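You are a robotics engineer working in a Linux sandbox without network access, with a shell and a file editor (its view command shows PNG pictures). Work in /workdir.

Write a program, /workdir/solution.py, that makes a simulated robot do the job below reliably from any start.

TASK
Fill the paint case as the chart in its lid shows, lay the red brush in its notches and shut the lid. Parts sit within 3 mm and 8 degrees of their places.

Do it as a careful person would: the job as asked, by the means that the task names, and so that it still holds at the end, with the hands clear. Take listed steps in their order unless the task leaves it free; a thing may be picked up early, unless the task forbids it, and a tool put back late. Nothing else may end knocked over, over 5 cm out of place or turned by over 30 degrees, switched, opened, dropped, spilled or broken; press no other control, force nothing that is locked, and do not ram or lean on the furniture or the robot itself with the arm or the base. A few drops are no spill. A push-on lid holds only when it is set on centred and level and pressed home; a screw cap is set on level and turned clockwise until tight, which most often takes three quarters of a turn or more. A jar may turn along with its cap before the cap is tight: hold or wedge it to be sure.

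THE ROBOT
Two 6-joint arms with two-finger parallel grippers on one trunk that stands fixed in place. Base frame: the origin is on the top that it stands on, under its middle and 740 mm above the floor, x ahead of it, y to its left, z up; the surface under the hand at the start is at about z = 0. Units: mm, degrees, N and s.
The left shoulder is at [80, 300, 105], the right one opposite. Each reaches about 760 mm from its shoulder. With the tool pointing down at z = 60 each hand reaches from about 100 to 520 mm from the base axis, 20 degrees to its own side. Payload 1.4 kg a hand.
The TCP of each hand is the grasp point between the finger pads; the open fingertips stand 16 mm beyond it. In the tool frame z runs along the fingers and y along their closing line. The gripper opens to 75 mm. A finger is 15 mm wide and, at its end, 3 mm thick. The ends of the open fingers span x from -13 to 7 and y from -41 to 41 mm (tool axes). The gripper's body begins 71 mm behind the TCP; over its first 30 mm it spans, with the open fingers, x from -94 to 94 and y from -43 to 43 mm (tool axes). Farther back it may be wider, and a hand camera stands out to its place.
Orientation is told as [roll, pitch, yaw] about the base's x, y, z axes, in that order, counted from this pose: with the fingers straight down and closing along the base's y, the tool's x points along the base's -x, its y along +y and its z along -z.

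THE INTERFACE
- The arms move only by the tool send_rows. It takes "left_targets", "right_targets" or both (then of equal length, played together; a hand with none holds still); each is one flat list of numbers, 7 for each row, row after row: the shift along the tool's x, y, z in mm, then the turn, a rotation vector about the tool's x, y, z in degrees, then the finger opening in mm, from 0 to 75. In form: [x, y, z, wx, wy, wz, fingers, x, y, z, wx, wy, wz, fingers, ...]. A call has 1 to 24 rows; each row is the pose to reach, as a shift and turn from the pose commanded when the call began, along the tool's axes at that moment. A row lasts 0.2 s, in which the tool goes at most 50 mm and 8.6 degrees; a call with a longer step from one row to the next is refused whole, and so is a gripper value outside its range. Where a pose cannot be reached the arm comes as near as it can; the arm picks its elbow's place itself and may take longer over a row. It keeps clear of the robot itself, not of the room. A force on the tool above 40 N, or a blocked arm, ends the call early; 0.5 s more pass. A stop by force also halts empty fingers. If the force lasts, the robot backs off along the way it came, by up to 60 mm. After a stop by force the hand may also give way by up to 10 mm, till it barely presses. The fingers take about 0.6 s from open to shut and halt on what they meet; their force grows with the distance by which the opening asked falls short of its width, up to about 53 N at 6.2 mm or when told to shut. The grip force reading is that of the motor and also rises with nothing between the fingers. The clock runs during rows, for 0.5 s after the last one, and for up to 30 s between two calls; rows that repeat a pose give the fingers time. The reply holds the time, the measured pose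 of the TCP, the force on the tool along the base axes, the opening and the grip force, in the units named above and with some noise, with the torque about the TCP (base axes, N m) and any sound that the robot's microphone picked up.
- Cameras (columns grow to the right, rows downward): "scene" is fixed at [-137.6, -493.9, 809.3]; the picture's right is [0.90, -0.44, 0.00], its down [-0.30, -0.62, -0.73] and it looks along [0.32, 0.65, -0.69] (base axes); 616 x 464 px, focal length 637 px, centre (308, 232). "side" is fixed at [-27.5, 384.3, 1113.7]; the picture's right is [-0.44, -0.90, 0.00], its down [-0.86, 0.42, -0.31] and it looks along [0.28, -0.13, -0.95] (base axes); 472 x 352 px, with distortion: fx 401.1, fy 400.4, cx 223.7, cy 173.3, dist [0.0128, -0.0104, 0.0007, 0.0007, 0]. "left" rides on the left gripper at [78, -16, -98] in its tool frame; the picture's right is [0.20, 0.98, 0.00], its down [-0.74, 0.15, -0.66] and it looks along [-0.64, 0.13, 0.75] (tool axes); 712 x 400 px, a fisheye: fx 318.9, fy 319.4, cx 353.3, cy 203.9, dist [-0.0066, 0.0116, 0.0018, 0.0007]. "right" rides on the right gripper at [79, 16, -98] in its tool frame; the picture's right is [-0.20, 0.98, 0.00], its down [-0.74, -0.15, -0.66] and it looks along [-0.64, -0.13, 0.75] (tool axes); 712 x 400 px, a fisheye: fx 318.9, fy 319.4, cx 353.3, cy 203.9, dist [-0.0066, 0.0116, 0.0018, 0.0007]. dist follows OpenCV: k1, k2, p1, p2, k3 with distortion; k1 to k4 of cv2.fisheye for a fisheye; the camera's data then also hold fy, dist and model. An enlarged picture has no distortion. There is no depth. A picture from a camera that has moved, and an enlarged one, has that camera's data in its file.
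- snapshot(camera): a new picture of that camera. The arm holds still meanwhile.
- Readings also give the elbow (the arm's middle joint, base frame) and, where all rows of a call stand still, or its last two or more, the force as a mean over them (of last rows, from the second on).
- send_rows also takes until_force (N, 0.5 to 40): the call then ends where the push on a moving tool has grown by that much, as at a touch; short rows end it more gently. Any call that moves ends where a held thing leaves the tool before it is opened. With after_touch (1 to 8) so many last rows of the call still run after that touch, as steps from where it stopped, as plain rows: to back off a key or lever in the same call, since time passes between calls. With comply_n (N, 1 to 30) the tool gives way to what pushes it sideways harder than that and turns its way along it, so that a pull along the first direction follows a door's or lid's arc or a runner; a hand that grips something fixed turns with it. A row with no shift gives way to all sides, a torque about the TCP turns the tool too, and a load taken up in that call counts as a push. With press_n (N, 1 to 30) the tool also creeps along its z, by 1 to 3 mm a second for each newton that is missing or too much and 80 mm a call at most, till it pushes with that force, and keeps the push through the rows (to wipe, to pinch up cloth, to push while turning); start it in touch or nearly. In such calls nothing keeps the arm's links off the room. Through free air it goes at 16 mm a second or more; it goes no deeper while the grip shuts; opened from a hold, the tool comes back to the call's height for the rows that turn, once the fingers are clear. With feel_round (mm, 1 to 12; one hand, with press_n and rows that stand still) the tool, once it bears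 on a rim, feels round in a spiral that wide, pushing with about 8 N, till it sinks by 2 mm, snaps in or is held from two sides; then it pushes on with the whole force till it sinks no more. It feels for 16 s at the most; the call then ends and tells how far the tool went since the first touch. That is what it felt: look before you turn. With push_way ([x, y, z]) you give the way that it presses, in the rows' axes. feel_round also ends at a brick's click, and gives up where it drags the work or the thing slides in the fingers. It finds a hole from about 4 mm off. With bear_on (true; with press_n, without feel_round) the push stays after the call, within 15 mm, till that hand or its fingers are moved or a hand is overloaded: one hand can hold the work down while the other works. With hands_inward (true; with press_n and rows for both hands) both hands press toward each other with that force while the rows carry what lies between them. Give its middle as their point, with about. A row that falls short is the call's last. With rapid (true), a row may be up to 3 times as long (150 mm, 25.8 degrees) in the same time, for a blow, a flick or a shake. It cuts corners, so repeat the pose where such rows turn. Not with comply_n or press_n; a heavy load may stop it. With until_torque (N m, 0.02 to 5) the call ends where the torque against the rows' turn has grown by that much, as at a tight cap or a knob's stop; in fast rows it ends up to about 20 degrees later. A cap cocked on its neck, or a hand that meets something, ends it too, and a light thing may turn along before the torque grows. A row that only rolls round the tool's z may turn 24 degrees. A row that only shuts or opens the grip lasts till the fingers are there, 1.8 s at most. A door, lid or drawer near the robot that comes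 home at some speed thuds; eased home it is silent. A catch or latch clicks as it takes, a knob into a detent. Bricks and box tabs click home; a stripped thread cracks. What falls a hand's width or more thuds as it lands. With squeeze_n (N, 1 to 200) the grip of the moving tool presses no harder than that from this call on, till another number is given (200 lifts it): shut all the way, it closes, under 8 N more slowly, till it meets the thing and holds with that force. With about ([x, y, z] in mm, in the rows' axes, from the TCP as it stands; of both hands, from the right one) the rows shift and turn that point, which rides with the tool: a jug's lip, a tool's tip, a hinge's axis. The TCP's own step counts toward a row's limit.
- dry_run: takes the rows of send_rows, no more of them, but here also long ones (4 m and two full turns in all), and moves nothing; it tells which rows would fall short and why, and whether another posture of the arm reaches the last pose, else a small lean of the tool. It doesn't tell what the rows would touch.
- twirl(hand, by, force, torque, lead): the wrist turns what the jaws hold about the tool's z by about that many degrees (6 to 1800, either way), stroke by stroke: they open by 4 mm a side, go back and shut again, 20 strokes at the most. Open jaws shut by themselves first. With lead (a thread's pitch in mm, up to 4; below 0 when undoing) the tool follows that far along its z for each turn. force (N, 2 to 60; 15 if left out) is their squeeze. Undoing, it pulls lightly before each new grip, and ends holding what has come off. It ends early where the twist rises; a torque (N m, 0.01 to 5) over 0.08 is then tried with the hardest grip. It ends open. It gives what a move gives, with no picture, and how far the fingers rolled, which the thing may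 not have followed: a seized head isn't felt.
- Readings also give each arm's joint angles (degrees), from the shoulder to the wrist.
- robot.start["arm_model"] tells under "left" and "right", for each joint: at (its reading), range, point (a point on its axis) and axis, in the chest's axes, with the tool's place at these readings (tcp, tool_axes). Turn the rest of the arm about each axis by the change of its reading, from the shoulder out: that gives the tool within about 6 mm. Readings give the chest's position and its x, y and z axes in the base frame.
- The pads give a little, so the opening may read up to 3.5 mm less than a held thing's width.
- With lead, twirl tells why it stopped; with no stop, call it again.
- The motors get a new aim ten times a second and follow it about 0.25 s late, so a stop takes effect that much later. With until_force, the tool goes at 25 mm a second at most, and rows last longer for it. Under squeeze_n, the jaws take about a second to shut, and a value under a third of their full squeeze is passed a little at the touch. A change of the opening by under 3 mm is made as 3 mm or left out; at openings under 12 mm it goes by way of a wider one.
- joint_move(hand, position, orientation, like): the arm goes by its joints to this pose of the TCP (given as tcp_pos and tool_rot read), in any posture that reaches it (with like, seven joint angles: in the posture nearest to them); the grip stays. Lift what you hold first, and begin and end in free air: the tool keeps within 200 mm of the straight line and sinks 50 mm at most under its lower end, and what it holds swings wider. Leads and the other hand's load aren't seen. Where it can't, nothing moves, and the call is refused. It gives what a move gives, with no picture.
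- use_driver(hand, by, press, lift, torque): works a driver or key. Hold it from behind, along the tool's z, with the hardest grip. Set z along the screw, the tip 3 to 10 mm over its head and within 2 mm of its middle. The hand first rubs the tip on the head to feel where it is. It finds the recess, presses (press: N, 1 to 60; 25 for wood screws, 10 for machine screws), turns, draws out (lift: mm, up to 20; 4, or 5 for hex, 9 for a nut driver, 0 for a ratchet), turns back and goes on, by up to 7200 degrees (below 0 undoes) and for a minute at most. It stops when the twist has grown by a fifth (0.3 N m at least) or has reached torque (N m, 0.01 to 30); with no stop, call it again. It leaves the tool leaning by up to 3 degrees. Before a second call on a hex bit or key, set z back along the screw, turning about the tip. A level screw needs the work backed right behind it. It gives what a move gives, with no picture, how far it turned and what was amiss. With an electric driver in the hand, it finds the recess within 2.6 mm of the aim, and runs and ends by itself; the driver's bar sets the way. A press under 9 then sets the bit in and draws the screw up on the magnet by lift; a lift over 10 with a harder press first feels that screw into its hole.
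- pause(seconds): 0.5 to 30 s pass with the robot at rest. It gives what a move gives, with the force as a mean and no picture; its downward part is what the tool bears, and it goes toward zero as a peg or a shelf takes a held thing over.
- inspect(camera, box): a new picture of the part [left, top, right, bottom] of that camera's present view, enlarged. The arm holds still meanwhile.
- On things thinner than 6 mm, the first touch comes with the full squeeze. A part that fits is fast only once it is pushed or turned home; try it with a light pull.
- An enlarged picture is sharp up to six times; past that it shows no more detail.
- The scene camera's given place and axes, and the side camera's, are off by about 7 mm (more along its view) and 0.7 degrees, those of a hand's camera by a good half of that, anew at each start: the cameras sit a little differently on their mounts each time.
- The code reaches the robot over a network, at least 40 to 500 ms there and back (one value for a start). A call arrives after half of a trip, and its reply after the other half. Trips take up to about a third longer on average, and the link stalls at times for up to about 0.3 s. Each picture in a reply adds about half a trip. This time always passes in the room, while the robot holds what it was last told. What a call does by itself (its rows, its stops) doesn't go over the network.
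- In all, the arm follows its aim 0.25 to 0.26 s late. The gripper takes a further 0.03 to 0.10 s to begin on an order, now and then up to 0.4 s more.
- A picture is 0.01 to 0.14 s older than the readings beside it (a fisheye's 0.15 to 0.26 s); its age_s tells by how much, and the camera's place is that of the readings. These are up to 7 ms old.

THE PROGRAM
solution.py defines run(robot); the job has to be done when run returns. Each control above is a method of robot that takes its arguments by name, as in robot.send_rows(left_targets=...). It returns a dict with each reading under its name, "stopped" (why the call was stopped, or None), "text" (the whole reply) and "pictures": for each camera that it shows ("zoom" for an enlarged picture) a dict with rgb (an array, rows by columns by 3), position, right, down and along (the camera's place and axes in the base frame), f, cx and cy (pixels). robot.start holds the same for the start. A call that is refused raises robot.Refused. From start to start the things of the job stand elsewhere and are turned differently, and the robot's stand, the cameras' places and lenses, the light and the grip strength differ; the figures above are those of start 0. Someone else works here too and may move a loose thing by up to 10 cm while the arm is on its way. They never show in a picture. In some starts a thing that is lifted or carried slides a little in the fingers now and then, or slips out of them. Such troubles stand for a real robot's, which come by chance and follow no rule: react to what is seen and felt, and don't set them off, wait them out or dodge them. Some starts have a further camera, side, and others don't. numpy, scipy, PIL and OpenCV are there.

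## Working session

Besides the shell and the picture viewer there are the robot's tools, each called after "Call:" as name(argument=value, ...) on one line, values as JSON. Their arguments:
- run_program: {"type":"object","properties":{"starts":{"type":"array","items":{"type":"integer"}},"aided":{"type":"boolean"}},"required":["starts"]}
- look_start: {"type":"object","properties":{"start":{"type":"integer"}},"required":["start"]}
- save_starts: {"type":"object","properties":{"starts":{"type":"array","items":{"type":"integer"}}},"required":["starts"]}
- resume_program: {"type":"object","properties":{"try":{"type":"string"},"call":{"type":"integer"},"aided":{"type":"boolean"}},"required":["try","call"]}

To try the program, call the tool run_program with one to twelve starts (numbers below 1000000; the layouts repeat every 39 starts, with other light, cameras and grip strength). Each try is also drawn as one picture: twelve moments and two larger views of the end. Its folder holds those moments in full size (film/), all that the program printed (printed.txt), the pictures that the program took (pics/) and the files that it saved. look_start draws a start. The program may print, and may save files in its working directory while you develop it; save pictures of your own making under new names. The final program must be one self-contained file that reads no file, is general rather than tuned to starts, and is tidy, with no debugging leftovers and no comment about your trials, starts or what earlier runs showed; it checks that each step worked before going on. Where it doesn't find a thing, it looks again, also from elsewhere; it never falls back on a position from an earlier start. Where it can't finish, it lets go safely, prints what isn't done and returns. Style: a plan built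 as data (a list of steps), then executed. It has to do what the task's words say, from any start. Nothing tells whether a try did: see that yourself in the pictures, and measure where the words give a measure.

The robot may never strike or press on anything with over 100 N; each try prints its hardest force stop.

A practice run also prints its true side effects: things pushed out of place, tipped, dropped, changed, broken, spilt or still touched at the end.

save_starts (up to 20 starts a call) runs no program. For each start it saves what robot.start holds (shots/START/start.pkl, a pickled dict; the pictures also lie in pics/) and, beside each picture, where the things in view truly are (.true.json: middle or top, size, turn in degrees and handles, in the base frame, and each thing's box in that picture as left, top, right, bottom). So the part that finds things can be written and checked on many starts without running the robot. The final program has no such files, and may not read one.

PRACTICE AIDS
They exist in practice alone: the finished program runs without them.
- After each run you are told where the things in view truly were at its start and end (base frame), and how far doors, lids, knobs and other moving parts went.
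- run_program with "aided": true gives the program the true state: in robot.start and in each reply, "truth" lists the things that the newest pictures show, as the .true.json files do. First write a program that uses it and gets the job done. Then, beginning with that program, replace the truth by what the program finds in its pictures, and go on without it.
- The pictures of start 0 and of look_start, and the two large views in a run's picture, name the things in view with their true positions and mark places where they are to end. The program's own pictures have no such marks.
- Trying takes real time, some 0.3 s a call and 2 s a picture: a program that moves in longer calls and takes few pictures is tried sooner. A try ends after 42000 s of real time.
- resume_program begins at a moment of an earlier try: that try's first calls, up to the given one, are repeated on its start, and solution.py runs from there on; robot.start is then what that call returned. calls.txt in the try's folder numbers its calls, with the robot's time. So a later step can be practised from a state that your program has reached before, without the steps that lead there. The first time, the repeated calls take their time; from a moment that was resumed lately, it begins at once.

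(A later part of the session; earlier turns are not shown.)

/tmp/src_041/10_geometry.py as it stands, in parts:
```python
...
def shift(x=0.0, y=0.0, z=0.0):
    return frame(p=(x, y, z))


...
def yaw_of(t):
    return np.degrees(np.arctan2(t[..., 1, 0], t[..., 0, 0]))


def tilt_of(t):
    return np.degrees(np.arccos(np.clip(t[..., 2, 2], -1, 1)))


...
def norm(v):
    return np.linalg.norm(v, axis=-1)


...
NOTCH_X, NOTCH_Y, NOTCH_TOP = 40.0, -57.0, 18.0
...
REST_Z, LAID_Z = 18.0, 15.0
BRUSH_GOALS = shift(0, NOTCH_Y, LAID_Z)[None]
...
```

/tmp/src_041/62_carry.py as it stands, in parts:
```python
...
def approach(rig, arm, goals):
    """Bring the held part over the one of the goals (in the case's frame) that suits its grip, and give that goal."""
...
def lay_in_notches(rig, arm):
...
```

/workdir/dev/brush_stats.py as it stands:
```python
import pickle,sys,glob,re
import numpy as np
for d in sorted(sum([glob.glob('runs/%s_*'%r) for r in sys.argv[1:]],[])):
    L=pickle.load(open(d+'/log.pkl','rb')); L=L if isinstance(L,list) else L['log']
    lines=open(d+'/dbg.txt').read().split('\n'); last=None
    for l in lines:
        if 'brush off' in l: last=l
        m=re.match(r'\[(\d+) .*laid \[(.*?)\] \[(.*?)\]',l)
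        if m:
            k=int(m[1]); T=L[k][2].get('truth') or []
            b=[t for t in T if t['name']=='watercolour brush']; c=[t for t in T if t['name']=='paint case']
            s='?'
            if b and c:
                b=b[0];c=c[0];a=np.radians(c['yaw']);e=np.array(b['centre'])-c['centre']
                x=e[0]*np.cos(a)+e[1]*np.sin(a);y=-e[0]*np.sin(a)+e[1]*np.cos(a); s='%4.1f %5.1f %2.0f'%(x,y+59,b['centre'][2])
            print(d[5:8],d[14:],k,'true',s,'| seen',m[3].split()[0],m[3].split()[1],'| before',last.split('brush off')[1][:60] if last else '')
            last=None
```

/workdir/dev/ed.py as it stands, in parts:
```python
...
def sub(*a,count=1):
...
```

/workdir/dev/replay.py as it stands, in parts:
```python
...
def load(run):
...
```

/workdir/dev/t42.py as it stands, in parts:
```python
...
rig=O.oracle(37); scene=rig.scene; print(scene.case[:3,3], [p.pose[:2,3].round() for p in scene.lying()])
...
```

```bash
cd /workdir; python dev/pm.py 41_212 2 620 596 603 690 736 2>&1 | tail -3; sed -n 120,200p src/62_carry.py; grep -n "def brush_edges" -B22 -A22 src/40_models.py | cut -d- -f2- | cut -c1-150
```

```text
def move_aside(rig, part, goals=None, least=-np.inf):
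    """A move to a free spot, or None. If there are goals, a move rated over `least` has to lead on to one of them."""
    if part.tumbled:
        return best_move(rig, part, *free_spots(rig, part, part.pose, 40))
    for count in (100, 800) if least == -np.inf else (100,):
        spots, likings = free_spots(rig, part, part.pose, count)
        if goals is not None:
            onward = rate_onward(rig, part, spots, goals)
            spots, likings = spots[onward > least], 1.5 * onward[onward > least]
        if move := best_move(rig, part, spots, likings, 6, makeshift=best_grip(rig, part) < 4):
            return move
    return None


# ---------------------------------------------------------------------------
# Picking up and putting down
# ---------------------------------------------------------------------------

def raised(rig, arm, tool, opening, heights, without=None):
    """The tool frame lifted by the first of the heights that leaves it room."""
    tools = np.array([shift(z=z) @ tool for z in heights])
    space = rig.space(arm, opening, without)
    room = np.minimum(space.gaps(tools), 2 * space.room(tools))
    return tools[np.argmax(np.minimum(room, 10) - 0.01 * np.arange(len(tools)))]


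def look_closely(rig, arm, part):
    """Measure a lying part from near by; gives its frame as this hand sees it."""
    picture = arm.look(apply(part.pose, (0, 0, 8)), 145 if isinstance(part, Pan) else 260)
    fit = part.locate(picture)
    if fit is None:
        rig.scene.lose(part, part.pose)
        arm.spoilt.append(arm.tool)
        raise Moved(f"the {part.NAME}")
    if isinstance(part, Pan):
        colour = pan_colour(picture, fit.pose) if stance_of(fit.pose) == UPRIGHT else None
        dbg('colour', np.array2string(colour, precision=2) if colour is not None else None, np.array2string(part.colour, precision=2), picture.sharpness(fit.pose[:3, 3]))  #D
        part.readings += [] if colour is None else [(picture.sharpness(fit.pose[:3, 3]), colour)]
        if part.stands:
            arm.learn(picture, fit, is_case=False)
    return fit.pose


def pick(rig, part, move, still_wanted=lambda: True):
    arm, grip, scene = move.arm, move.grip, rig.scene
    mate, opening = rig.arms[other(arm.side)], grip.opening
    if mate.at_lid is None:
        rig.park(mate)
    planned, case = part.pose, scene.case
    rig.travel(arm, raised(rig, arm, planned @ grip.tool, opening, STANDOFF), opening, wary=near_lid(scene, planned))
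    rig.glance(arm)
    if part not in scene.pans + [scene.brush]:
        arm.spoilt.append(planned @ grip.tool)
        raise Moved(f"the {part.NAME}")
    if shifted(planned, part.pose, 180) or not still_wanted():
        raise Moved(f"the {part.NAME}")
    if shifted(case, scene.case):
        raise Moved("the case")
    if abs(wrap(yaw_of(part.pose) - yaw_of(planned))) > 90:
        if isinstance(part, Brush):
            raise Moved("the brush")
        part.pose = part.pose @ HALF_TURN
    if part.doubt > 10:
        pose = look_closely(rig, arm, part)
        part.pose, part.doubt = level(pose, part.pose[2, 3]) if tilt_of(part.pose) < 1 else pose, 5.0
        turn = norm(to_vector(inv(planned) @ part.pose)[3:])
        gap = rig.space(arm, opening, part).gaps(part.pose @ grip.tool)[0]
        if gap < -1.5 or 25 < turn < 155:
            raise Moved(f"the {part.NAME}")
    arm.settle(shift(z=LOOKING_HEIGHT) @ part.pose @ grip.tool)
    pose = look_closely(rig, arm, part)
    dbg('close', to_vector(inv(part.pose) @ pose), arm.offsets)  #D
    if not still_wanted():
        raise Setback("the pan is not of the colour that it seemed")
    aim = pose @ grip.tool @ inv(arm.tool) @ arm.aim
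    arm.settle(shift(z=LOOKING_HEIGHT) @ aim)
    arm.move(aim, pace=0.6)
    dbg('down', to_vector(inv(pose @ grip.tool) @ arm.tool))  #D
    arm.move(opening=0, squeeze_n=part.SQUEEZE)
    if not grip.width - 4 < arm.width < max(grip.width + 2, opening - 8):
        return np.vstack(rows + [paint_edges(eye, 1.5)])
    for outward in FOUR_WAYS:
        if (eye - outward * half) @ outward > 0 and not 0 <= eye[2] <= PAN[2]:
            middle = outward * half + (0, 0, PAN_ROUND if eye[2] < 0 else PAINT_Z[0] - PAN_ROUND)
            along = np.cross(outward, (0, 0, 1)) * (half - 1)
            rows.append(edge_points(middle - along, middle + along, outward, 1.5, ANY_EDGE))
    return np.vstack(rows)


def turned_outline(xs, radii, eye, kind):
    """Edges along the silhouette of a body that is round about its x."""
    toward, slopes = unit(eye * (0, 1, 1)), np.gradient(radii, xs)
    cosines = (radii + slopes * (eye[0] - xs)) / (eye @ toward)
    xs, radii, slopes, cosines = (values[np.abs(cosines) < 1, None] for values in (xs, radii, slopes, cosines))
    rows = []
    for side in (1, -1):
        radial = cosines * toward + side * np.sqrt(1 - cosines ** 2) * np.cross((1, 0, 0), toward)
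        points, outward = xs * (1, 0, 0) + radii * radial, unit(radial - slopes * (1, 0, 0))
        rows.append(np.hstack([points, unit(np.cross(outward, eye - points)), outward, np.full_like(xs, kind)]))
    return np.vstack(rows)


58:def brush_edges(eye):
    """The outlines of the red handle with its round end and of the bristles, and the ferrule's two rims."""
    cap = np.radians(np.arange(-88, 0, 5))
    shaft = np.arange(BRUSH_END - BRUSH_HALF, FERRULE[0], 6)
    rows = [turned_outline(np.r_[shaft[0] + BRUSH_END * np.sin(cap), shaft],
                           (BRUSH_RADIUS - 0.3) * np.r_[np.cos(cap), np.ones(len(shaft))], eye, RED_ENDS),
            turned_outline(np.linspace(68, 76, 8), np.linspace(4.0, 1.2, 8), eye, ANY_EDGE)]
    for x, kind in zip(FERRULE, (RED_ENDS, WHITE_ENDS)):
        radial = rot(0, np.linspace(-45, 45, 12)) @ unit(eye * (0, 1, 1))
        rows.append(np.hstack([(x, 0, 0) + BRUSH_RADIUS * radial, np.cross((1, 0, 0), radial),
                               np.tile((1, 0, 0, kind), (len(radial), 1))]))
    return np.vstack(rows)


def seated_blocks(filled, pad):
    return [pan_block(SEATS[k], pad) for k in filled]


def well_edges(x, y):
    """The upper edges of a well's four walls."""
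    half = np.r_[WELL_HALF, 0]
    rows = []
    for inward in FOUR_WAYS:
```

View /workdir/view/m.png

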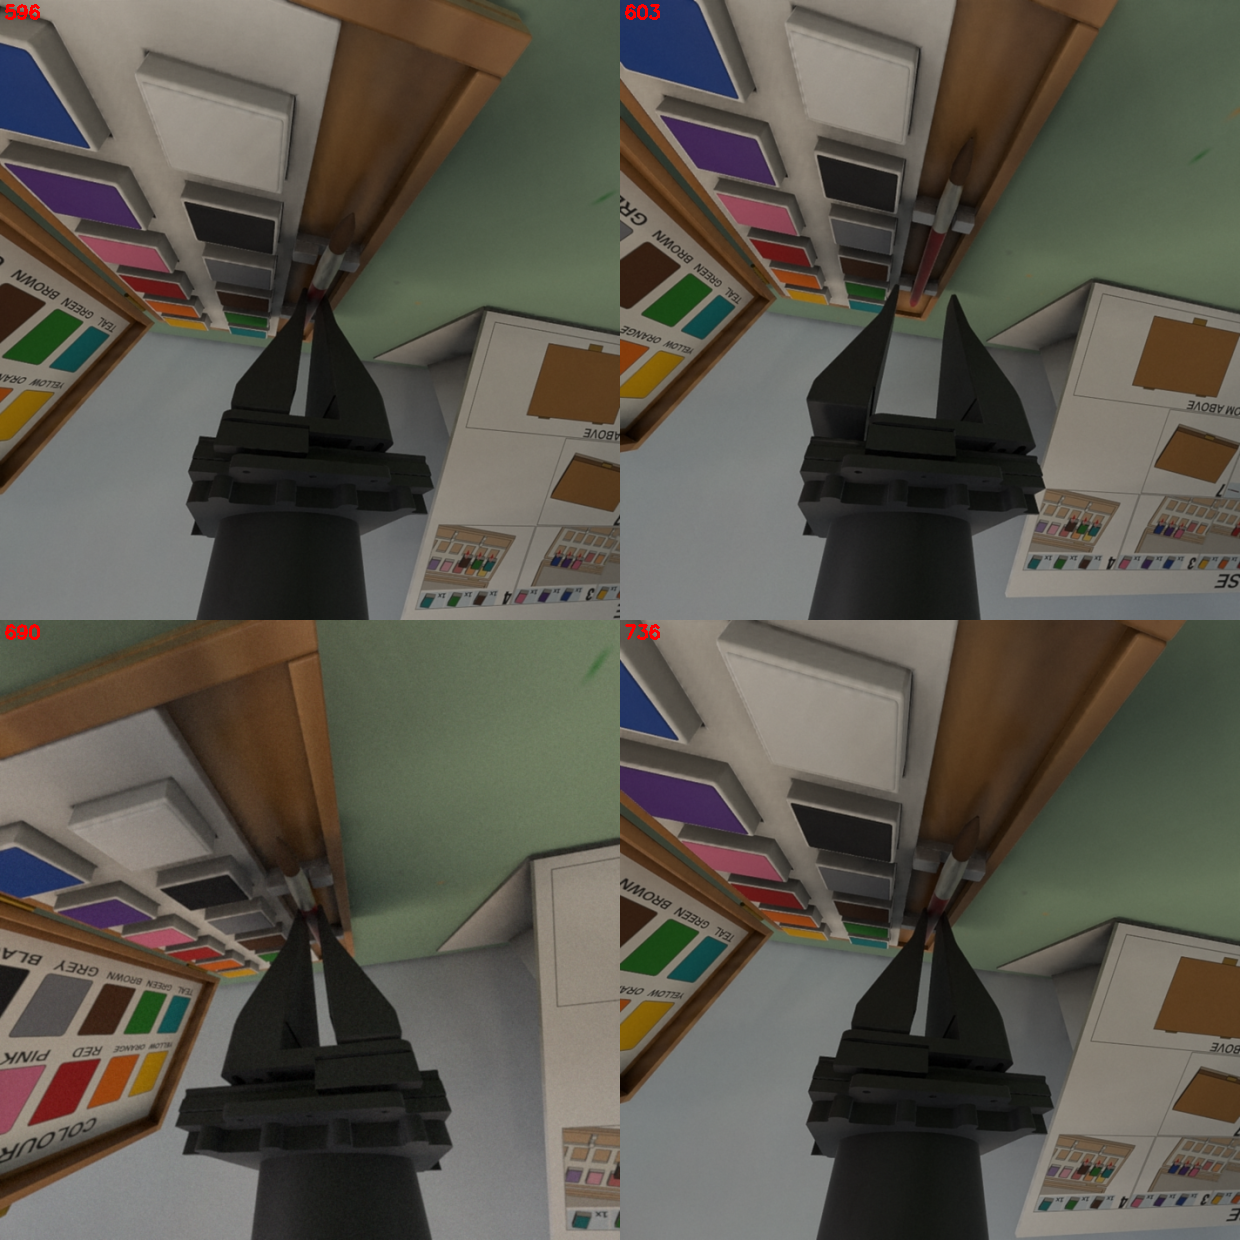

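```bash
cd /workdir; sed -n 1,400p src/70_survey.py | grep -v '#D$' | sed -n 95,330p; grep -n "brush_laid" src/*.py | cut -c1-160
```

```text
            if not scene.complete():
                rig.view(behind, np.ones(len(behind)), slanted(8 * n, n), near=260, square=0.9)
        for part in trapped + [pan for pan in scene.pans if pan not in trapped and under_lid(scene.case, pan.pose)]:
            if part in scene.lying() and (move := move_aside(rig, part)):
                put_aside(rig, part, move)
    finally:
        with suppress(Setback):
            steady(rig, helper)
            rig.park(helper)
        leave_lid_open(rig, fork)
    if any(is_trapped(rig, part) for part in trapped):
        raise Awkward("something is still out of reach behind the lid")


def under_lid(case, pose):
    x, y, _ = apply(inv(case), pose[:3, 3])
    return abs(x) < CASE_HALF[0] + 10 and 0 < y - HINGE[1] < 110


def check_on(rig, part):
    """Look round and at a part that seems out of reach. A standing pan that neither view shows is forgotten."""
    scene = rig.scene
    last_seen = {pan: pan.seen for pan in scene.pans if pan.stands}
    for steps in (np.linspace(-120, 120, 7), np.linspace(-20, 20, 7)):
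        places = part.pose[:3, 3] + grid(steps, steps, (0,))
        rig.view(places, 0.1 + scene.table.at(scene.table.unseen, places))
    scene.pans = [pan for pan in scene.pans if pan is not part or pan.seen != last_seen.get(pan)]


def fetch(rig, wanted, goals):
    """Get the part that wanted() names into a hand that can bring it to a goal (in the case's frame)."""
    scene = rig.scene
    for arm in rig.arms.values():
        if arm.load and arm.load.part is wanted() and arm.load.setbacks < 2:
            return arm
        if arm.load:
            set_down(rig, arm)
    rig.look_where_it_fell()
    for stray in [pan for pan in scene.pans if pan is not wanted() and scene.in_case(pan.pose)]:
        if move := move_aside(rig, stray):
            put_aside(rig, stray, move)
    if wanted() is None:
        rig.look_again(wanted)
    if wanted() is None:
        clear_behind_lid(rig)
    for n in range(5):
        if wanted() and best_grip(rig, wanted()) < 4:
            look_round(rig, [wanted().pose[:3, 3]], 2)
        if wanted() and n == 0 and is_trapped(rig, wanted()):
            with suppress(Awkward):
                clear_behind_lid(rig, [wanted()])
        part = wanted()
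        if part is None:
            break
        direct = None if part.tumbled else best_move(rig, part, scene.case @ goals)
        rating = direct.rating if direct else -np.inf
        aside = move_aside(rig, part, scene.case @ goals, rating + 6) if rating < (10 if n < 2 else 0) else None
        if aside:
            put_aside(rig, part, aside)
        elif direct:
            pick(rig, part, direct, lambda: wanted() is part)
            return direct.arm
        elif n > 0 and beside_lid(scene, part.pose):
            clear_behind_lid(rig, [part])
        else:
            check_on(rig, part)
    raise Setback("it is not found, or no hand can take it")


def second_look(rig, part, goal, confirm):
    """Look from elsewhere at a part that is at its goal but was not seen to be right there."""
    goal = rig.scene.case @ goal
    off = shift(z=1000) if part is None or part.pose is None else inv(goal) @ part.pose
    if norm(off[:3, 3]) < 15 and tilt_of(off) < 25 and abs(wrap(yaw_of(off), 180)) < 8:
        points = apply(goal, part.BALLS[:, :3])
        with suppress(Setback):
            most = ASLANT if isinstance(part, Pan) else 1.0
            if arm := rig.view(points, np.ones(len(points)), near=165, square=0.9, most=most):
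                confirm(rig, arm)


def fill_well(rig, well):
    scene = rig.scene
    pan = scene.assignment().get(well, scene.missed if isinstance(scene.missed, Pan) else None)
    second_look(rig, pan, SEATS[well], partial(confirm_seat, pan=pan, well=well))
    if well not in scene.filled:
        seat_pan(rig, fetch(rig, lambda: scene.assignment().get(well), well_goals(well)), well)


def check_the_wells(rig):
    """Look over the pans; any that a finger has lifted, or that does not show, counts as loose again."""
    scene, checked = rig.scene, set()
    for n in range(7):
        wells = sorted(set(scene.filled) - checked, key=lambda k: WELLS[k][0] * (-1) ** n)[:4]
        points = apply(scene.case @ SEATS[wells], Pan.BALLS[:, :3]).reshape(-1, 3)
        if wells and (arm := rig.view(points, np.ones(len(points)), near=170, square=0.95, most=ASLANT)):
            picture = arm.look(points.mean(0), 150)
            for k, pose in lodged_in_view(picture, measure_case(rig, arm, picture), scene.filled, checked).items():
                checked.add(k)
                if pose is None or not sits(pose, SEATS[k]):
                    scene.unseat(k, SEATS[k] if pose is None else pose)


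def lay_the_brush(rig):
    second_look(rig, rig.scene.brush, BRUSH_GOALS[0], confirm_brush)
    if not rig.scene.brush_laid:
        lay_in_notches(rig, fetch(rig, lambda: rig.scene.brush, BRUSH_GOALS))


def ease_lid_down(rig):
    """Turn the lid as far down as a hand can follow it, and slip the fingers off."""
    scene = rig.scene
    fork = next((fork for end in (LET_DOWN, 15.0, 35.0, 60.0) for fork in ways_to_fork(rig, end)), None)
    if fork is None:
        look_round(rig, round_the_lid(scene), 3)
        raise Setback("no hand can turn the lid")
    arm = fork.arm
    try:
        take_lid(rig, fork)
    except Setback:
        if scene.lid > 20:
            leave_lid_open(rig, fork)
            raise
    arm.at_lid, scene.lid = None, 0.0
    away = fork.drawn_back(scene.case, fork.end, 30)
    arm.move([away, raised(rig, arm, away, OPEN, (40.0, 20.0, 0.0))], OPEN, pace=0.8)


def shut_the_lid(rig):
    scene = rig.scene
    if scene.lid > 0:
        ease_lid_down(rig)
    top = apply(scene.case, loop(*CASE_HALF, SHUT_Z + 1, 30))
    rig.view(top, np.ones(len(top)))


def withdraw(rig):
    for arm in rig.arms.values():
        if arm.load:
            set_down(rig, arm)
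        rig.park(arm)


def steady(rig, arm):
    """After a setback: note whether the hand still holds its part, lift it clear and look round."""
    if arm.load and arm.width < arm.load.width - 4:
        rig.scene.lose(arm.load.part, arm.tool @ arm.load.held)
        arm.load = None
    if arm.tool[2, 3] < 60:
        arm.move(raised(rig, arm, arm.tool, arm.width, (70 - arm.tool[2, 3], 25.0, 12.0)),
                 None if arm.load else max(arm.opening, arm.width + 4))
        rig.glance(arm)


# ---------------------------------------------------------------------------
# The plan
# ---------------------------------------------------------------------------

@dataclass
class Step:
    """do(rig) is tried till done(scene) holds. A step without done only prepares others, and may be given up."""
    name: str
    do: object
    done: object = None
    tries: int = 3


PLAN = [
    Step("note what the first pictures show", note_first_pictures),
    Step("raise the hands", raise_hands),
    Step("find the case", find_the_case, lambda scene: scene.case is not None),
    Step("let both hands sight the case", sight_the_case),
    Step("read the chart", read_the_chart, lambda scene: all(scene.swatches)),
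    Step("find the pans and the brush", find_the_parts),
    Step("see how much room there is", find_the_room),
    Step("fetch out pans from behind the lid", clear_behind_lid),
    *(Step(f"fill well {k % 6 + 1} of the {('back', 'front')[k // 6]} row", partial(fill_well, well=k),
           lambda scene, k=k: k in scene.filled, tries=7) for k in range(len(WELLS))),
    Step("check that every pan sits", check_the_wells),
    Step("lay the brush in its notches", lay_the_brush, lambda scene: scene.brush_laid, tries=7),
    Step("shut the lid", shut_the_lid, lambda scene: scene.seen_shut, tries=5),
]


def attempt(rig, step):
    """Try a step once. Gives what went wrong, or None; the hands are then clear of the work again."""
    try:
        return step.do(rig)
    except Exception as setback:
        print(f"{step.name}: {setback}")
        for arm in rig.arms.values():
            if arm.load:
                arm.load.setbacks += 1 + isinstance(setback, Awkward)
            if arm.tool[2, 3] < 90 and (arm.load and arm.load.setbacks > 1 or not isinstance(setback, Moved)):
                arm.spoilt.append(arm.tool)
            with suppress(Exception):
                steady(rig, arm)
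        with suppress(Exception):
            rig.look_where_it_fell()
        return setback


def execute(rig, plan):
    """Always work at the first step that is not done, be it one that has come undone. Gives those left."""
    tries, through = {step.name: step.tries for step in plan}, set()
    while left := [step for step in plan if not (step.done(rig.scene) if step.done else step.name in through)]:
        step = left[0]
        if tries[step.name] <= 0:
            break
        setback = attempt(rig, step)
        tries[step.name] -= 0.4 if isinstance(setback, Moved) else 1
        if setback is None or tries[step.name] <= 0:
            through.add(step.name)
    return left


def run(robot):
    rig = Rig(robot)
    left = [step.name for step in execute(rig, PLAN) if step.done]
    print("Not done: " + "; ".join(left) if left else "The case is filled, the brush laid in and the lid shut.")
    execute(rig, [Step("draw the hands back", withdraw)])
src/55_scene.py:18:        self.brush, self.rest, self.brush_height, self.brush_laid = None, None, REST_Z, False
src/55_scene.py:219:        if self.brush_laid or known and known.pose is None:
src/62_carry.py:478:    scene.brush_laid = (norm(laid[:2, 3] - (0, NOTCH_Y)) < 2.2 and abs(yaw_of(laid)) < 3
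src/62_carry.py:480:    if not scene.brush_laid:
src/70_survey.py:201:    if not rig.scene.brush_laid:
src/70_survey.py:275:    Step("lay the brush in its notches", lay_the_brush, lambda scene: scene.brush_laid, tries=7),
```

```bash
cd /workdir/dev; sed -n 10,24p ../src/55_scene.py; cat > /tmp/e.py <<'E'
from ed import sub
sub("""        self.brush, self.rest, self.brush_height, self.brush_laid = None, None, REST_Z, False
""","""        self.brush, self.rest, self.brush_height, self.brush_laid = None, None, REST_Z, False
        self.brush_aim, self.brush_drift = 0.0, 0.0
""")
sub("""def lay_in_notches(rig, arm):
    scene, brush = rig.scene, arm.load.part
    goal = approach(rig, arm, BRUSH_GOALS)
    height = 14.0
""","""def lay_in_notches(rig, arm):
    \"\"\"A camera that looks along the brush misjudges it lengthwise, so a second laying aims off against the first.\"\"\"
    scene, brush = rig.scene, arm.load.part
    scene.brush_aim, height = -0.75 * scene.brush_drift, 14.0
    goal = shift(scene.brush_aim) @ approach(rig, arm, BRUSH_GOALS)
""")
sub("""    scene.brush_laid = (norm(laid[:2, 3] - (0, NOTCH_Y)) < 2.2 and abs(yaw_of(laid)) < 3
                        and abs(laid[2, 3] - LAID_Z) < 4 and tilt_of(laid) < 3.5)
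""","""    along, across, above = laid[:3, 3] - (0, NOTCH_Y, LAID_Z)
    in_notches = abs(across) < 2.2 and abs(above) < 4 and abs(yaw_of(laid)) < 3 and tilt_of(laid) < 3.5
    if in_notches:
        scene.brush_drift = np.clip(along - scene.brush_aim, -8, 8)
    scene.brush_laid = in_notches and np.hypot(along, across) < 2.2
""")
E
PYTHONPATH=. python /tmp/e.py; cd ..; grep -n "^BRUSH_GOALS" src/*.py; grep -n "^def shift" -A3 src/10*.py; dev/build.sh dev; cp -r src /tmp/src_042
```

```text
class Scene:
    """The things on the table, kept up to date from each wide picture."""

    def __init__(self, trodden):
        self.table, self.trodden = Table(), trodden
        self.case, self.case_doubt, self.lid, self.seen_shut = None, np.inf, LID_OPEN, False
        self.swatches, self.way_round_known = [[] for _ in WELLS], 0.0
        self.pans, self.filled, self.fallen, self.missed = [], {}, None, None
        self.brush, self.rest, self.brush_height, self.brush_laid = None, None, REST_Z, False

    def lid_blocks(self):
        return [] if self.case is None else lid_blocks(self.case, self.lid)

    def lying(self):
        """The loose parts that no hand holds."""
src/10_geometry.py:135:BRUSH_GOALS = shift(0, NOTCH_Y, LAID_Z)[None]
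44:def shift(x=0.0, y=0.0, z=0.0):
45-    return frame(p=(x, y, z))
46-
47-
```

Call:
run_program(starts=[212,221,230,232,251,239,256], aided=true)

```text
start 212: the program ran to its end; ended at 1285 s after 725 calls; force stops 0; side effects: none; picture: runs/042_start212/film.png
truly, at the start (base frame, mm): paint case middle [521.0, -66.0, 9.0], turned -179.0 degrees; paint pan middle [306.0, -413.0, 8.0], turned 115.0 degrees; paint pan middle [165.0, -267.0, 8.0], turned -139.0 degrees; paint pan middle [136.0, -12.0, 8.0], turned 12.0 degrees; paint pan middle [159.0, -433.0, 8.0], turned -1.0 degrees; paint pan middle [346.0, 163.0, 8.0], turned -51.0 degrees; paint pan middle [149.0, 75.0, 8.0], turned -55.0 degrees; paint pan middle [325.0, 278.0, 8.0], turned 50.0 degrees; paint pan middle [245.0, 95.0, 8.0], turned -19.0 degrees; paint pan middle [485.0, -286.0, 8.0], turned -68.0 degrees; paint pan middle [314.0, -50.0, 8.0], turned 6.0 degrees; paint pan middle [448.0, 118.0, 8.0], turned 142.0 degrees; paint pan middle [279.0, 189.0, 8.0], turned -172.0 degrees; watercolour brush middle [386.0, -255.0, 18.0], turned -66.0 degrees; brush rest middle [386.0, -255.0, 10.0], turned -66.0 degrees; paint case lid middle [523.0, -190.0, 84.0], turned to 112.0 degrees (shut 0.0, open 112.0)
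truly, at the end (base frame, mm): paint case middle [521.0, -67.0, 9.0], turned -179.0 degrees; paint pan middle [609.0, -106.0, 14.0], turned 180.0 degrees; paint pan middle [574.0, -106.0, 14.0], turned 1.0 degrees; paint pan middle [539.0, -107.0, 14.0], turned -179.0 degrees; paint pan middle [503.0, -107.0, 14.0], turned 1.0 degrees; paint pan middle [469.0, -108.0, 14.0], turned 1.0 degrees; paint pan middle [434.0, -108.0, 14.0], turned -179.0 degrees; paint pan middle [608.0, -50.0, 14.0], turned -179.0 degrees; paint pan middle [573.0, -50.0, 14.0], turned 0.0 degrees; paint pan middle [537.0, -51.0, 14.0], turned -179.0 degrees; paint pan middle [503.0, -51.0, 14.0], turned 0.0 degrees; paint pan middle [468.0, -52.0, 14.0], turned -179.0 degrees; paint pan middle [433.0, -51.0, 14.0], turned -179.0 degrees; watercolour brush middle [521.0, -8.0, 15.0], turned -179.0 degrees; brush rest middle [386.0, -255.0, 10.0], turned -66.0 degrees; leaflet middle [613.0, 335.0, 133.0], turned -90.0 degrees
truly, parts that move: paint case lid turns from 0 (shut) to 112 (open) degrees: 112 at the start, -0 to 112 on the way, -0 at the end
fill well 1 of the front row: the pan was not where it had been
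lay the brush in its notches: the brush does not lie right in its notches
lay the brush in its notches: the brush does not lie right in its notches
The case is filled, the brush laid in and the lid shut.
calls 726 pics 270 clock 1285.2 real 1544 robot 1233

start 221: the program ran to its end; ended at 942 s after 550 calls; force stops 0; side effects: none; picture: runs/042_start221/film.png
truly, at the start (base frame, mm): paint case middle [345.0, -123.0, 9.0], turned -91.0 degrees; paint pan middle [478.0, -173.0, 8.0], turned -41.0 degrees; paint pan middle [152.0, -189.0, 8.0], turned -75.0 degrees; paint pan middle [195.0, -122.0, 8.0], turned -12.0 degrees; paint pan middle [249.0, -520.0, 8.0], turned -104.0 degrees; paint pan middle [403.0, 117.0, 8.0], turned -173.0 degrees; paint pan middle [306.0, 309.0, 8.0], turned 90.0 degrees; paint pan middle [446.0, 249.0, 8.0], turned 57.0 degrees; paint pan middle [270.0, -360.0, 8.0], turned 154.0 degrees; paint pan middle [218.0, -440.0, 8.0], turned 95.0 degrees; paint pan middle [461.0, -387.0, 8.0], turned -114.0 degrees; paint pan middle [206.0, 154.0, 8.0], turned 54.0 degrees; paint pan middle [285.0, 79.0, 8.0], turned 32.0 degrees; watercolour brush middle [354.0, -352.0, 18.0], turned -58.0 degrees; brush rest middle [354.0, -352.0, 10.0], turned -58.0 degrees; paint case lid middle [468.0, -125.0, 84.0], turned to 112.0 degrees (shut 0.0, open 112.0)
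truly, at the end (base frame, mm): paint case middle [344.0, -123.0, 9.0], turned -91.0 degrees; paint pan middle [386.0, -36.0, 14.0], turned -91.0 degrees; paint pan middle [386.0, -72.0, 14.0], turned -91.0 degrees; paint pan middle [384.0, -107.0, 14.0], turned 89.0 degrees; paint pan middle [384.0, -142.0, 14.0], turned 89.0 degrees; paint pan middle [384.0, -177.0, 14.0], turned 89.0 degrees; paint pan middle [383.0, -212.0, 14.0], turned 89.0 degrees; paint pan middle [330.0, -36.0, 14.0], turned -90.0 degrees; paint pan middle [329.0, -71.0, 14.0], turned 89.0 degrees; paint pan middle [329.0, -106.0, 14.0], turned -91.0 degrees; paint pan middle [328.0, -141.0, 14.0], turned -91.0 degrees; paint pan middle [328.0, -176.0, 14.0], turned 89.0 degrees; paint pan middle [327.0, -211.0, 14.0], turned 89.0 degrees; watercolour brush middle [286.0, -124.0, 15.0], turned -91.0 degrees; brush rest middle [352.0, -354.0, 10.0], turned -58.0 degrees; paint case lid middle [342.0, -123.0, 25.0], turned to -0.0 degrees (shut 0.0, open 112.0)
truly, parts that move: paint case lid turns from 0 (shut) to 112 (open) degrees: 112 at the start, -0 to 112 on the way, -0 at the end
The case is filled, the brush laid in and the lid shut.
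calls 551 pics 205 clock 941.5 real 1158 robot 919

start 230: the program ran to its end; ended at 1093 s after 565 calls; force stops 0; side effects: none; picture: runs/042_start230/film.png
truly, at the start (base frame, mm): paint case middle [282.0, 85.0, 9.0], turned -131.0 degrees; paint pan middle [20.0, -143.0, 8.0], turned 138.0 degrees; paint pan middle [369.0, -75.0, 8.0], turned -45.0 degrees; paint pan middle [410.0, 182.0, 8.0], turned -122.0 degrees; paint pan middle [359.0, -198.0, 8.0], turned 51.0 degrees; paint pan middle [407.0, 423.0, 8.0], turned 38.0 degrees; paint pan middle [541.0, 468.0, 8.0], turned -114.0 degrees; paint pan middle [480.0, 24.0, 8.0], turned -87.0 degrees; paint pan middle [98.0, -140.0, 8.0], turned -172.0 degrees; paint pan middle [36.0, 151.0, 8.0], turned -104.0 degrees; paint pan middle [-118.0, -24.0, 8.0], turned 161.0 degrees; paint pan middle [463.0, 194.0, 8.0], turned 36.0 degrees; paint pan middle [318.0, 293.0, 8.0], turned 30.0 degrees; watercolour brush middle [191.0, -141.0, 18.0], turned -135.0 degrees; paint case lid middle [375.0, 5.0, 84.0], turned to 112.0 degrees (shut 0.0, open 112.0); brush rest middle [191.0, -141.0, 10.0], turned -135.0 degrees
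truly, at the end (base frame, mm): paint case middle [277.0, 86.0, 9.0], turned -132.0 degrees; paint pan middle [366.0, 123.0, 14.0], turned -132.0 degrees; paint pan middle [342.0, 98.0, 14.0], turned -132.0 degrees; paint pan middle [318.0, 72.0, 14.0], turned -132.0 degrees; paint pan middle [295.0, 46.0, 14.0], turned 48.0 degrees; paint pan middle [271.0, 21.0, 14.0], turned 48.0 degrees; paint pan middle [248.0, -5.0, 14.0], turned 48.0 degrees; paint pan middle [324.0, 162.0, 14.0], turned 48.0 degrees; paint pan middle [300.0, 136.0, 14.0], turned 48.0 degrees; paint pan middle [277.0, 110.0, 14.0], turned -133.0 degrees; paint pan middle [254.0, 84.0, 14.0], turned -133.0 degrees; paint pan middle [230.0, 58.0, 14.0], turned 47.0 degrees; paint pan middle [206.0, 33.0, 14.0], turned -132.0 degrees; watercolour brush middle [234.0, 127.0, 15.0], turned -132.0 degrees; brush rest middle [192.0, -142.0, 10.0], turned -135.0 degrees; paint case lid middle [275.0, 88.0, 25.0], turned to -0.0 degrees (shut 0.0, open 112.0)
truly, parts that move: paint case lid turns from 0 (shut) to 112 (open) degrees: 112 at the start, -0 to 112 on the way, -0 at the end
fetch out pans from behind the lid: the pan was not where it had been
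fill well 2 of the front row: the pan does not sit in its well
fill well 4 of the front row: no clear way for the right arm
fill well 4 of the front row: no clear way for the left arm
fill well 4 of the front row: the pan was not where it had been
The case is filled, the brush laid in and the lid shut.
calls 566 pics 205 clock 1093.2 real 1347 robot 1003

start 232: the program ran to its end; ended at 956 s after 560 calls; force stops 0; side effects: none; picture: runs/042_start232/film.png
truly, at the start (base frame, mm): paint case middle [498.0, 2.0, 9.0], turned -90.0 degrees; paint pan middle [386.0, -252.0, 8.0], turned -2.0 degrees; paint pan middle [216.0, -128.0, 8.0], turned 161.0 degrees; paint pan middle [243.0, 364.0, 8.0], turned -177.0 degrees; paint pan middle [302.0, -254.0, 8.0], turned 15.0 degrees; paint pan middle [210.0, 103.0, 8.0], turned 172.0 degrees; paint pan middle [184.0, 4.0, 8.0], turned 116.0 degrees; paint pan middle [384.0, 189.0, 8.0], turned -20.0 degrees; paint pan middle [341.0, -325.0, 8.0], turned 89.0 degrees; paint pan middle [34.0, -161.0, 8.0], turned 0.0 degrees; paint pan middle [226.0, -324.0, 8.0], turned -100.0 degrees; paint pan middle [122.0, 25.0, 8.0], turned 31.0 degrees; paint pan middle [282.0, 266.0, 8.0], turned -89.0 degrees; watercolour brush middle [349.0, -134.0, 18.0], turned -84.0 degrees; leaflet middle [554.0, 378.0, 133.0], turned -89.0 degrees; brush rest middle [349.0, -134.0, 10.0], turned -84.0 degrees
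truly, at the end (base frame, mm): paint case middle [498.0, 2.0, 9.0], turned -90.0 degrees; paint pan middle [538.0, 89.0, 14.0], turned 90.0 degrees; paint pan middle [539.0, 54.0, 14.0], turned -90.0 degrees; paint pan middle [539.0, 19.0, 14.0], turned 90.0 degrees; paint pan middle [538.0, -16.0, 14.0], turned 90.0 degrees; paint pan middle [538.0, -51.0, 14.0], turned 90.0 degrees; paint pan middle [538.0, -86.0, 14.0], turned -91.0 degrees; paint pan middle [483.0, 89.0, 14.0], turned -90.0 degrees; paint pan middle [483.0, 54.0, 14.0], turned 90.0 degrees; paint pan middle [483.0, 20.0, 14.0], turned 90.0 degrees; paint pan middle [482.0, -16.0, 14.0], turned -90.0 degrees; paint pan middle [482.0, -51.0, 14.0], turned -90.0 degrees; paint pan middle [482.0, -86.0, 14.0], turned 90.0 degrees; watercolour brush middle [439.0, 1.0, 15.0], turned -90.0 degrees; brush rest middle [350.0, -134.0, 10.0], turned -84.0 degrees; leaflet middle [554.0, 378.0, 133.0], turned -89.0 degrees
truly, parts that move: paint case lid turns from 0 (shut) to 112 (open) degrees: 112 at the start, -0 to 112 on the way, -0 at the end
fill well 1 of the front row: the pan was not where it had been
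The case is filled, the brush laid in and the lid shut.
calls 561 pics 205 clock 956.2 real 1149 robot 913

start 251: the program ran to its end; ended at 942 s after 482 calls; force stops 0; side effects: none; picture: runs/042_start251/film.png
truly, at the start (base frame, mm): paint case middle [521.0, -66.0, 9.0], turned -179.0 degrees; paint pan middle [306.0, -413.0, 8.0], turned 115.0 degrees; paint pan middle [165.0, -267.0, 8.0], turned -139.0 degrees; paint pan middle [136.0, -12.0, 8.0], turned 12.0 degrees; paint pan middle [159.0, -433.0, 8.0], turned -1.0 degrees; paint pan middle [346.0, 163.0, 8.0], turned -51.0 degrees; paint pan middle [149.0, 75.0, 8.0], turned -55.0 degrees; paint pan middle [325.0, 278.0, 8.0], turned 50.0 degrees; paint pan middle [245.0, 95.0, 8.0], turned -19.0 degrees; paint pan middle [485.0, -286.0, 8.0], turned -68.0 degrees; paint pan middle [314.0, -50.0, 8.0], turned 6.0 degrees; paint pan middle [448.0, 118.0, 8.0], turned 142.0 degrees; paint pan middle [279.0, 189.0, 8.0], turned -172.0 degrees; watercolour brush middle [386.0, -255.0, 18.0], turned -66.0 degrees; brush rest middle [386.0, -255.0, 10.0], turned -66.0 degrees; paint case lid middle [523.0, -190.0, 84.0], turned to 112.0 degrees (shut 0.0, open 112.0)
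truly, at the end (base frame, mm): paint case middle [523.0, -67.0, 9.0], turned -180.0 degrees; paint pan middle [611.0, -107.0, 14.0], turned -180.0 degrees; paint pan middle [576.0, -107.0, 14.0], turned 0.0 degrees; paint pan middle [541.0, -107.0, 14.0], turned 0.0 degrees; paint pan middle [506.0, -107.0, 14.0], turned 0.0 degrees; paint pan middle [471.0, -107.0, 14.0], turned 0.0 degrees; paint pan middle [436.0, -107.0, 14.0], turned -180.0 degrees; paint pan middle [179.0, -90.0, 8.0], turned -83.0 degrees; paint pan middle [245.0, 95.0, 8.0], turned -19.0 degrees; paint pan middle [485.0, -286.0, 8.0], turned -68.0 degrees; paint pan middle [314.0, -50.0, 8.0], turned 6.0 degrees; paint pan middle [448.0, 118.0, 8.0], turned 142.0 degrees; paint pan middle [279.0, 189.0, 8.0], turned -172.0 degrees; watercolour brush middle [386.0, -255.0, 18.0], turned -66.0 degrees; brush rest middle [386.0, -255.0, 10.0], turned -66.0 degrees; leaflet middle [613.0, 335.0, 133.0], turned -90.0 degrees
truly, parts that move: paint case lid turns from 0 (shut) to 112 (open) degrees: 112 at the start, 28.8 to 112 on the way, 112 at the end
fill well 1 of the front row: the pan was not where it had been
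fill well 1 of the front row: the case was not where it had been
fill well 1 of the front row: the pan cannot be put in as it is held
fill well 1 of the front row: it is not found, or no hand can take it
fill well 1 of the front row: it is not found, or no hand can take it
fill well 1 of the front row: it is not found, or no hand can take it
fill well 1 of the front row: it is not found, or no hand can take it
fill well 1 of the front row: it is not found, or no hand can take it
fill well 1 of the front row: it is not found, or no hand can take it
Not done: fill well 1 of the front row; fill well 2 of the front row; fill well 3 of the front row; fill well 4 of the front row; fill well 5 of the front row; fill well 6 of the front row; lay the brush in its notches; shut the lid
calls 483 pics 176 clock 942.3 real 1095 robot 803

start 239: the program ran to its end; ended at 1051 s after 593 calls; force stops 0; side effects: none; picture: runs/042_start239/film.png
truly, at the start (base frame, mm): paint case middle [367.0, 138.0, 9.0], turned 8.0 degrees; paint pan middle [289.0, -135.0, 8.0], turned 173.0 degrees; paint pan middle [87.0, -133.0, 8.0], turned -99.0 degrees; paint pan middle [174.0, 109.0, 8.0], turned 129.0 degrees; paint pan middle [459.0, -182.0, 8.0], turned 80.0 degrees; paint pan middle [375.0, 348.0, 8.0], turned -80.0 degrees; paint pan middle [163.0, 234.0, 8.0], turned 34.0 degrees; paint pan middle [265.0, -15.0, 8.0], turned -84.0 degrees; paint pan middle [273.0, -218.0, 8.0], turned -14.0 degrees; paint pan middle [199.0, -104.0, 8.0], turned -175.0 degrees; paint pan middle [348.0, 451.0, 8.0], turned -113.0 degrees; paint pan middle [101.0, 469.0, 8.0], turned 84.0 degrees; watercolour brush middle [380.0, -123.0, 18.0], turned -77.0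 degrees; paint case lid middle [349.0, 260.0, 84.0], turned to 112.0 degrees (shut 0.0, open 112.0); brush rest middle [380.0, -123.0, 10.0], turned -77.0 degrees; leaflet middle [608.0, 479.0, 133.0], turned -93.0 degrees
truly, at the end (base frame, mm): paint case middle [365.0, 135.0, 9.0], turned 7.0 degrees; paint pan middle [273.0, 163.0, 14.0], turned -172.0 degrees; paint pan middle [308.0, 168.0, 14.0], turned 8.0 degrees; paint pan middle [342.0, 173.0, 14.0], turned -173.0 degrees; paint pan middle [377.0, 177.0, 14.0], turned 7.0 degrees; paint pan middle [412.0, 182.0, 14.0], turned 7.0 degrees; paint pan middle [447.0, 187.0, 14.0], turned 7.0 degrees; paint pan middle [280.0, 108.0, 14.0], turned -172.0 degrees; paint pan middle [315.0, 113.0, 14.0], turned 8.0 degrees; paint pan middle [350.0, 117.0, 14.0], turned 8.0 degrees; paint pan middle [384.0, 122.0, 14.0], turned 7.0 degrees; paint pan middle [419.0, 126.0, 14.0], turned -173.0 degrees; paint pan middle [454.0, 130.0, 14.0], turned 8.0 degrees; watercolour brush middle [372.0, 76.0, 15.0], turned 7.0 degrees; brush rest middle [380.0, -123.0, 10.0], turned -77.0 degrees; paint case lid middle [365.0, 132.0, 25.0], turned to -0.0 degrees (shut 0.0, open 112.0)
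truly, parts that move: paint case lid turns from 0 (shut) to 112 (open) degrees: 112 at the start, -0 to 112 on the way, -0 at the end
fetch out pans from behind the lid: the lid is not between the fingers
fetch out pans from behind the lid: the lid is not between the fingers
The case is filled, the brush laid in and the lid shut.
calls 594 pics 208 clock 1050.7 real 1317 robot 1036

start 256: the program ran to its end; ended at 424 s after 259 calls; force stops 0; side effects: none; picture: runs/042_start256/film.png
truly, at the start (base frame, mm): paint case middle [502.0, -42.0, 9.0], turned 167.0 degrees; paint pan middle [300.0, -336.0, 8.0], turned 168.0 degrees; paint pan middle [239.0, -135.0, 8.0], turned -141.0 degrees; paint pan middle [199.0, -39.0, 8.0], turned 73.0 degrees; paint pan middle [231.0, -344.0, 8.0], turned -73.0 degrees; paint pan middle [395.0, 237.0, 8.0], turned -46.0 degrees; paint pan middle [160.0, 17.0, 8.0], turned 168.0 degrees; paint pan middle [54.0, 75.0, 8.0], turned 58.0 degrees; paint pan middle [269.0, 91.0, 8.0], turned 124.0 degrees; paint pan middle [324.0, -229.0, 8.0], turned 133.0 degrees; paint pan middle [217.0, -263.0, 8.0], turned 71.0 degrees; paint pan middle [103.0, 163.0, 8.0], turned -103.0 degrees; paint pan middle [274.0, 35.0, 8.0], turned 128.0 degrees; watercolour brush middle [421.0, -245.0, 18.0], turned -123.0 degrees; brush rest middle [421.0, -245.0, 10.0], turned -123.0 degrees; paint case lid middle [474.0, -162.0, 84.0], turned to 112.0 degrees (shut 0.0, open 112.0)
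truly, at the end (base frame, mm): paint case middle [503.0, -42.0, 9.0], turned 167.0 degrees; paint pan middle [545.0, -93.0, 14.0], turned 167.0 degrees; paint pan middle [256.0, -207.0, 8.0], turned -84.0 degrees; paint pan middle [199.0, -39.0, 8.0], turned 73.0 degrees; paint pan middle [231.0, -344.0, 8.0], turned -73.0 degrees; paint pan middle [395.0, 237.0, 8.0], turned -46.0 degrees; paint pan middle [160.0, 17.0, 8.0], turned 168.0 degrees; paint pan middle [54.0, 75.0, 8.0], turned 58.0 degrees; paint pan middle [269.0, 91.0, 8.0], turned 124.0 degrees; paint pan middle [324.0, -229.0, 8.0], turned 133.0 degrees; paint pan middle [217.0, -263.0, 8.0], turned 71.0 degrees; paint pan middle [103.0, 163.0, 8.0], turned -103.0 degrees; paint pan middle [274.0, 35.0, 8.0], turned 128.0 degrees; watercolour brush middle [421.0, -245.0, 18.0], turned -123.0 degrees; brush rest middle [421.0, -245.0, 10.0], turned -123.0 degrees; paint case lid middle [475.0, -162.0, 84.0], turned to 112.0 degrees (shut 0.0, open 112.0)
truly, parts that move: paint case lid turns from 0 (shut) to 112 (open) degrees: 112 at the start, 112 to 112 on the way, 112 at the end
fill well 1 of the back row: the pan was not where it had been
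fill well 2 of the back row: the case was not where it had been
fill well 2 of the back row: the right arm fell short of its aim
fill well 2 of the back row: the right arm fell short of its aim
fill well 2 of the back row: the right arm fell short of its aim
fill well 2 of the back row: the pan cannot be put in as it is held
fill well 2 of the back row: the right arm fell short of its aim
fill well 2 of the back row: the pan cannot be put in as it is held
fill well 2 of the back row: the right arm fell short of its aim
Not done: fill well 2 of the back row; fill well 3 of the back row; fill well 4 of the back row; fill well 5 of the back row; fill well 6 of the back row; fill well 1 of the front row; fill well 2 of the front row; fill well 3 of the front row; fill well 4 of the front row; fill well 5 of the front row; fill well 6 of the front row; lay the brush in its notches; shut the lid
calls 260 pics 103 clock 424.2 real 584 robot 449
```

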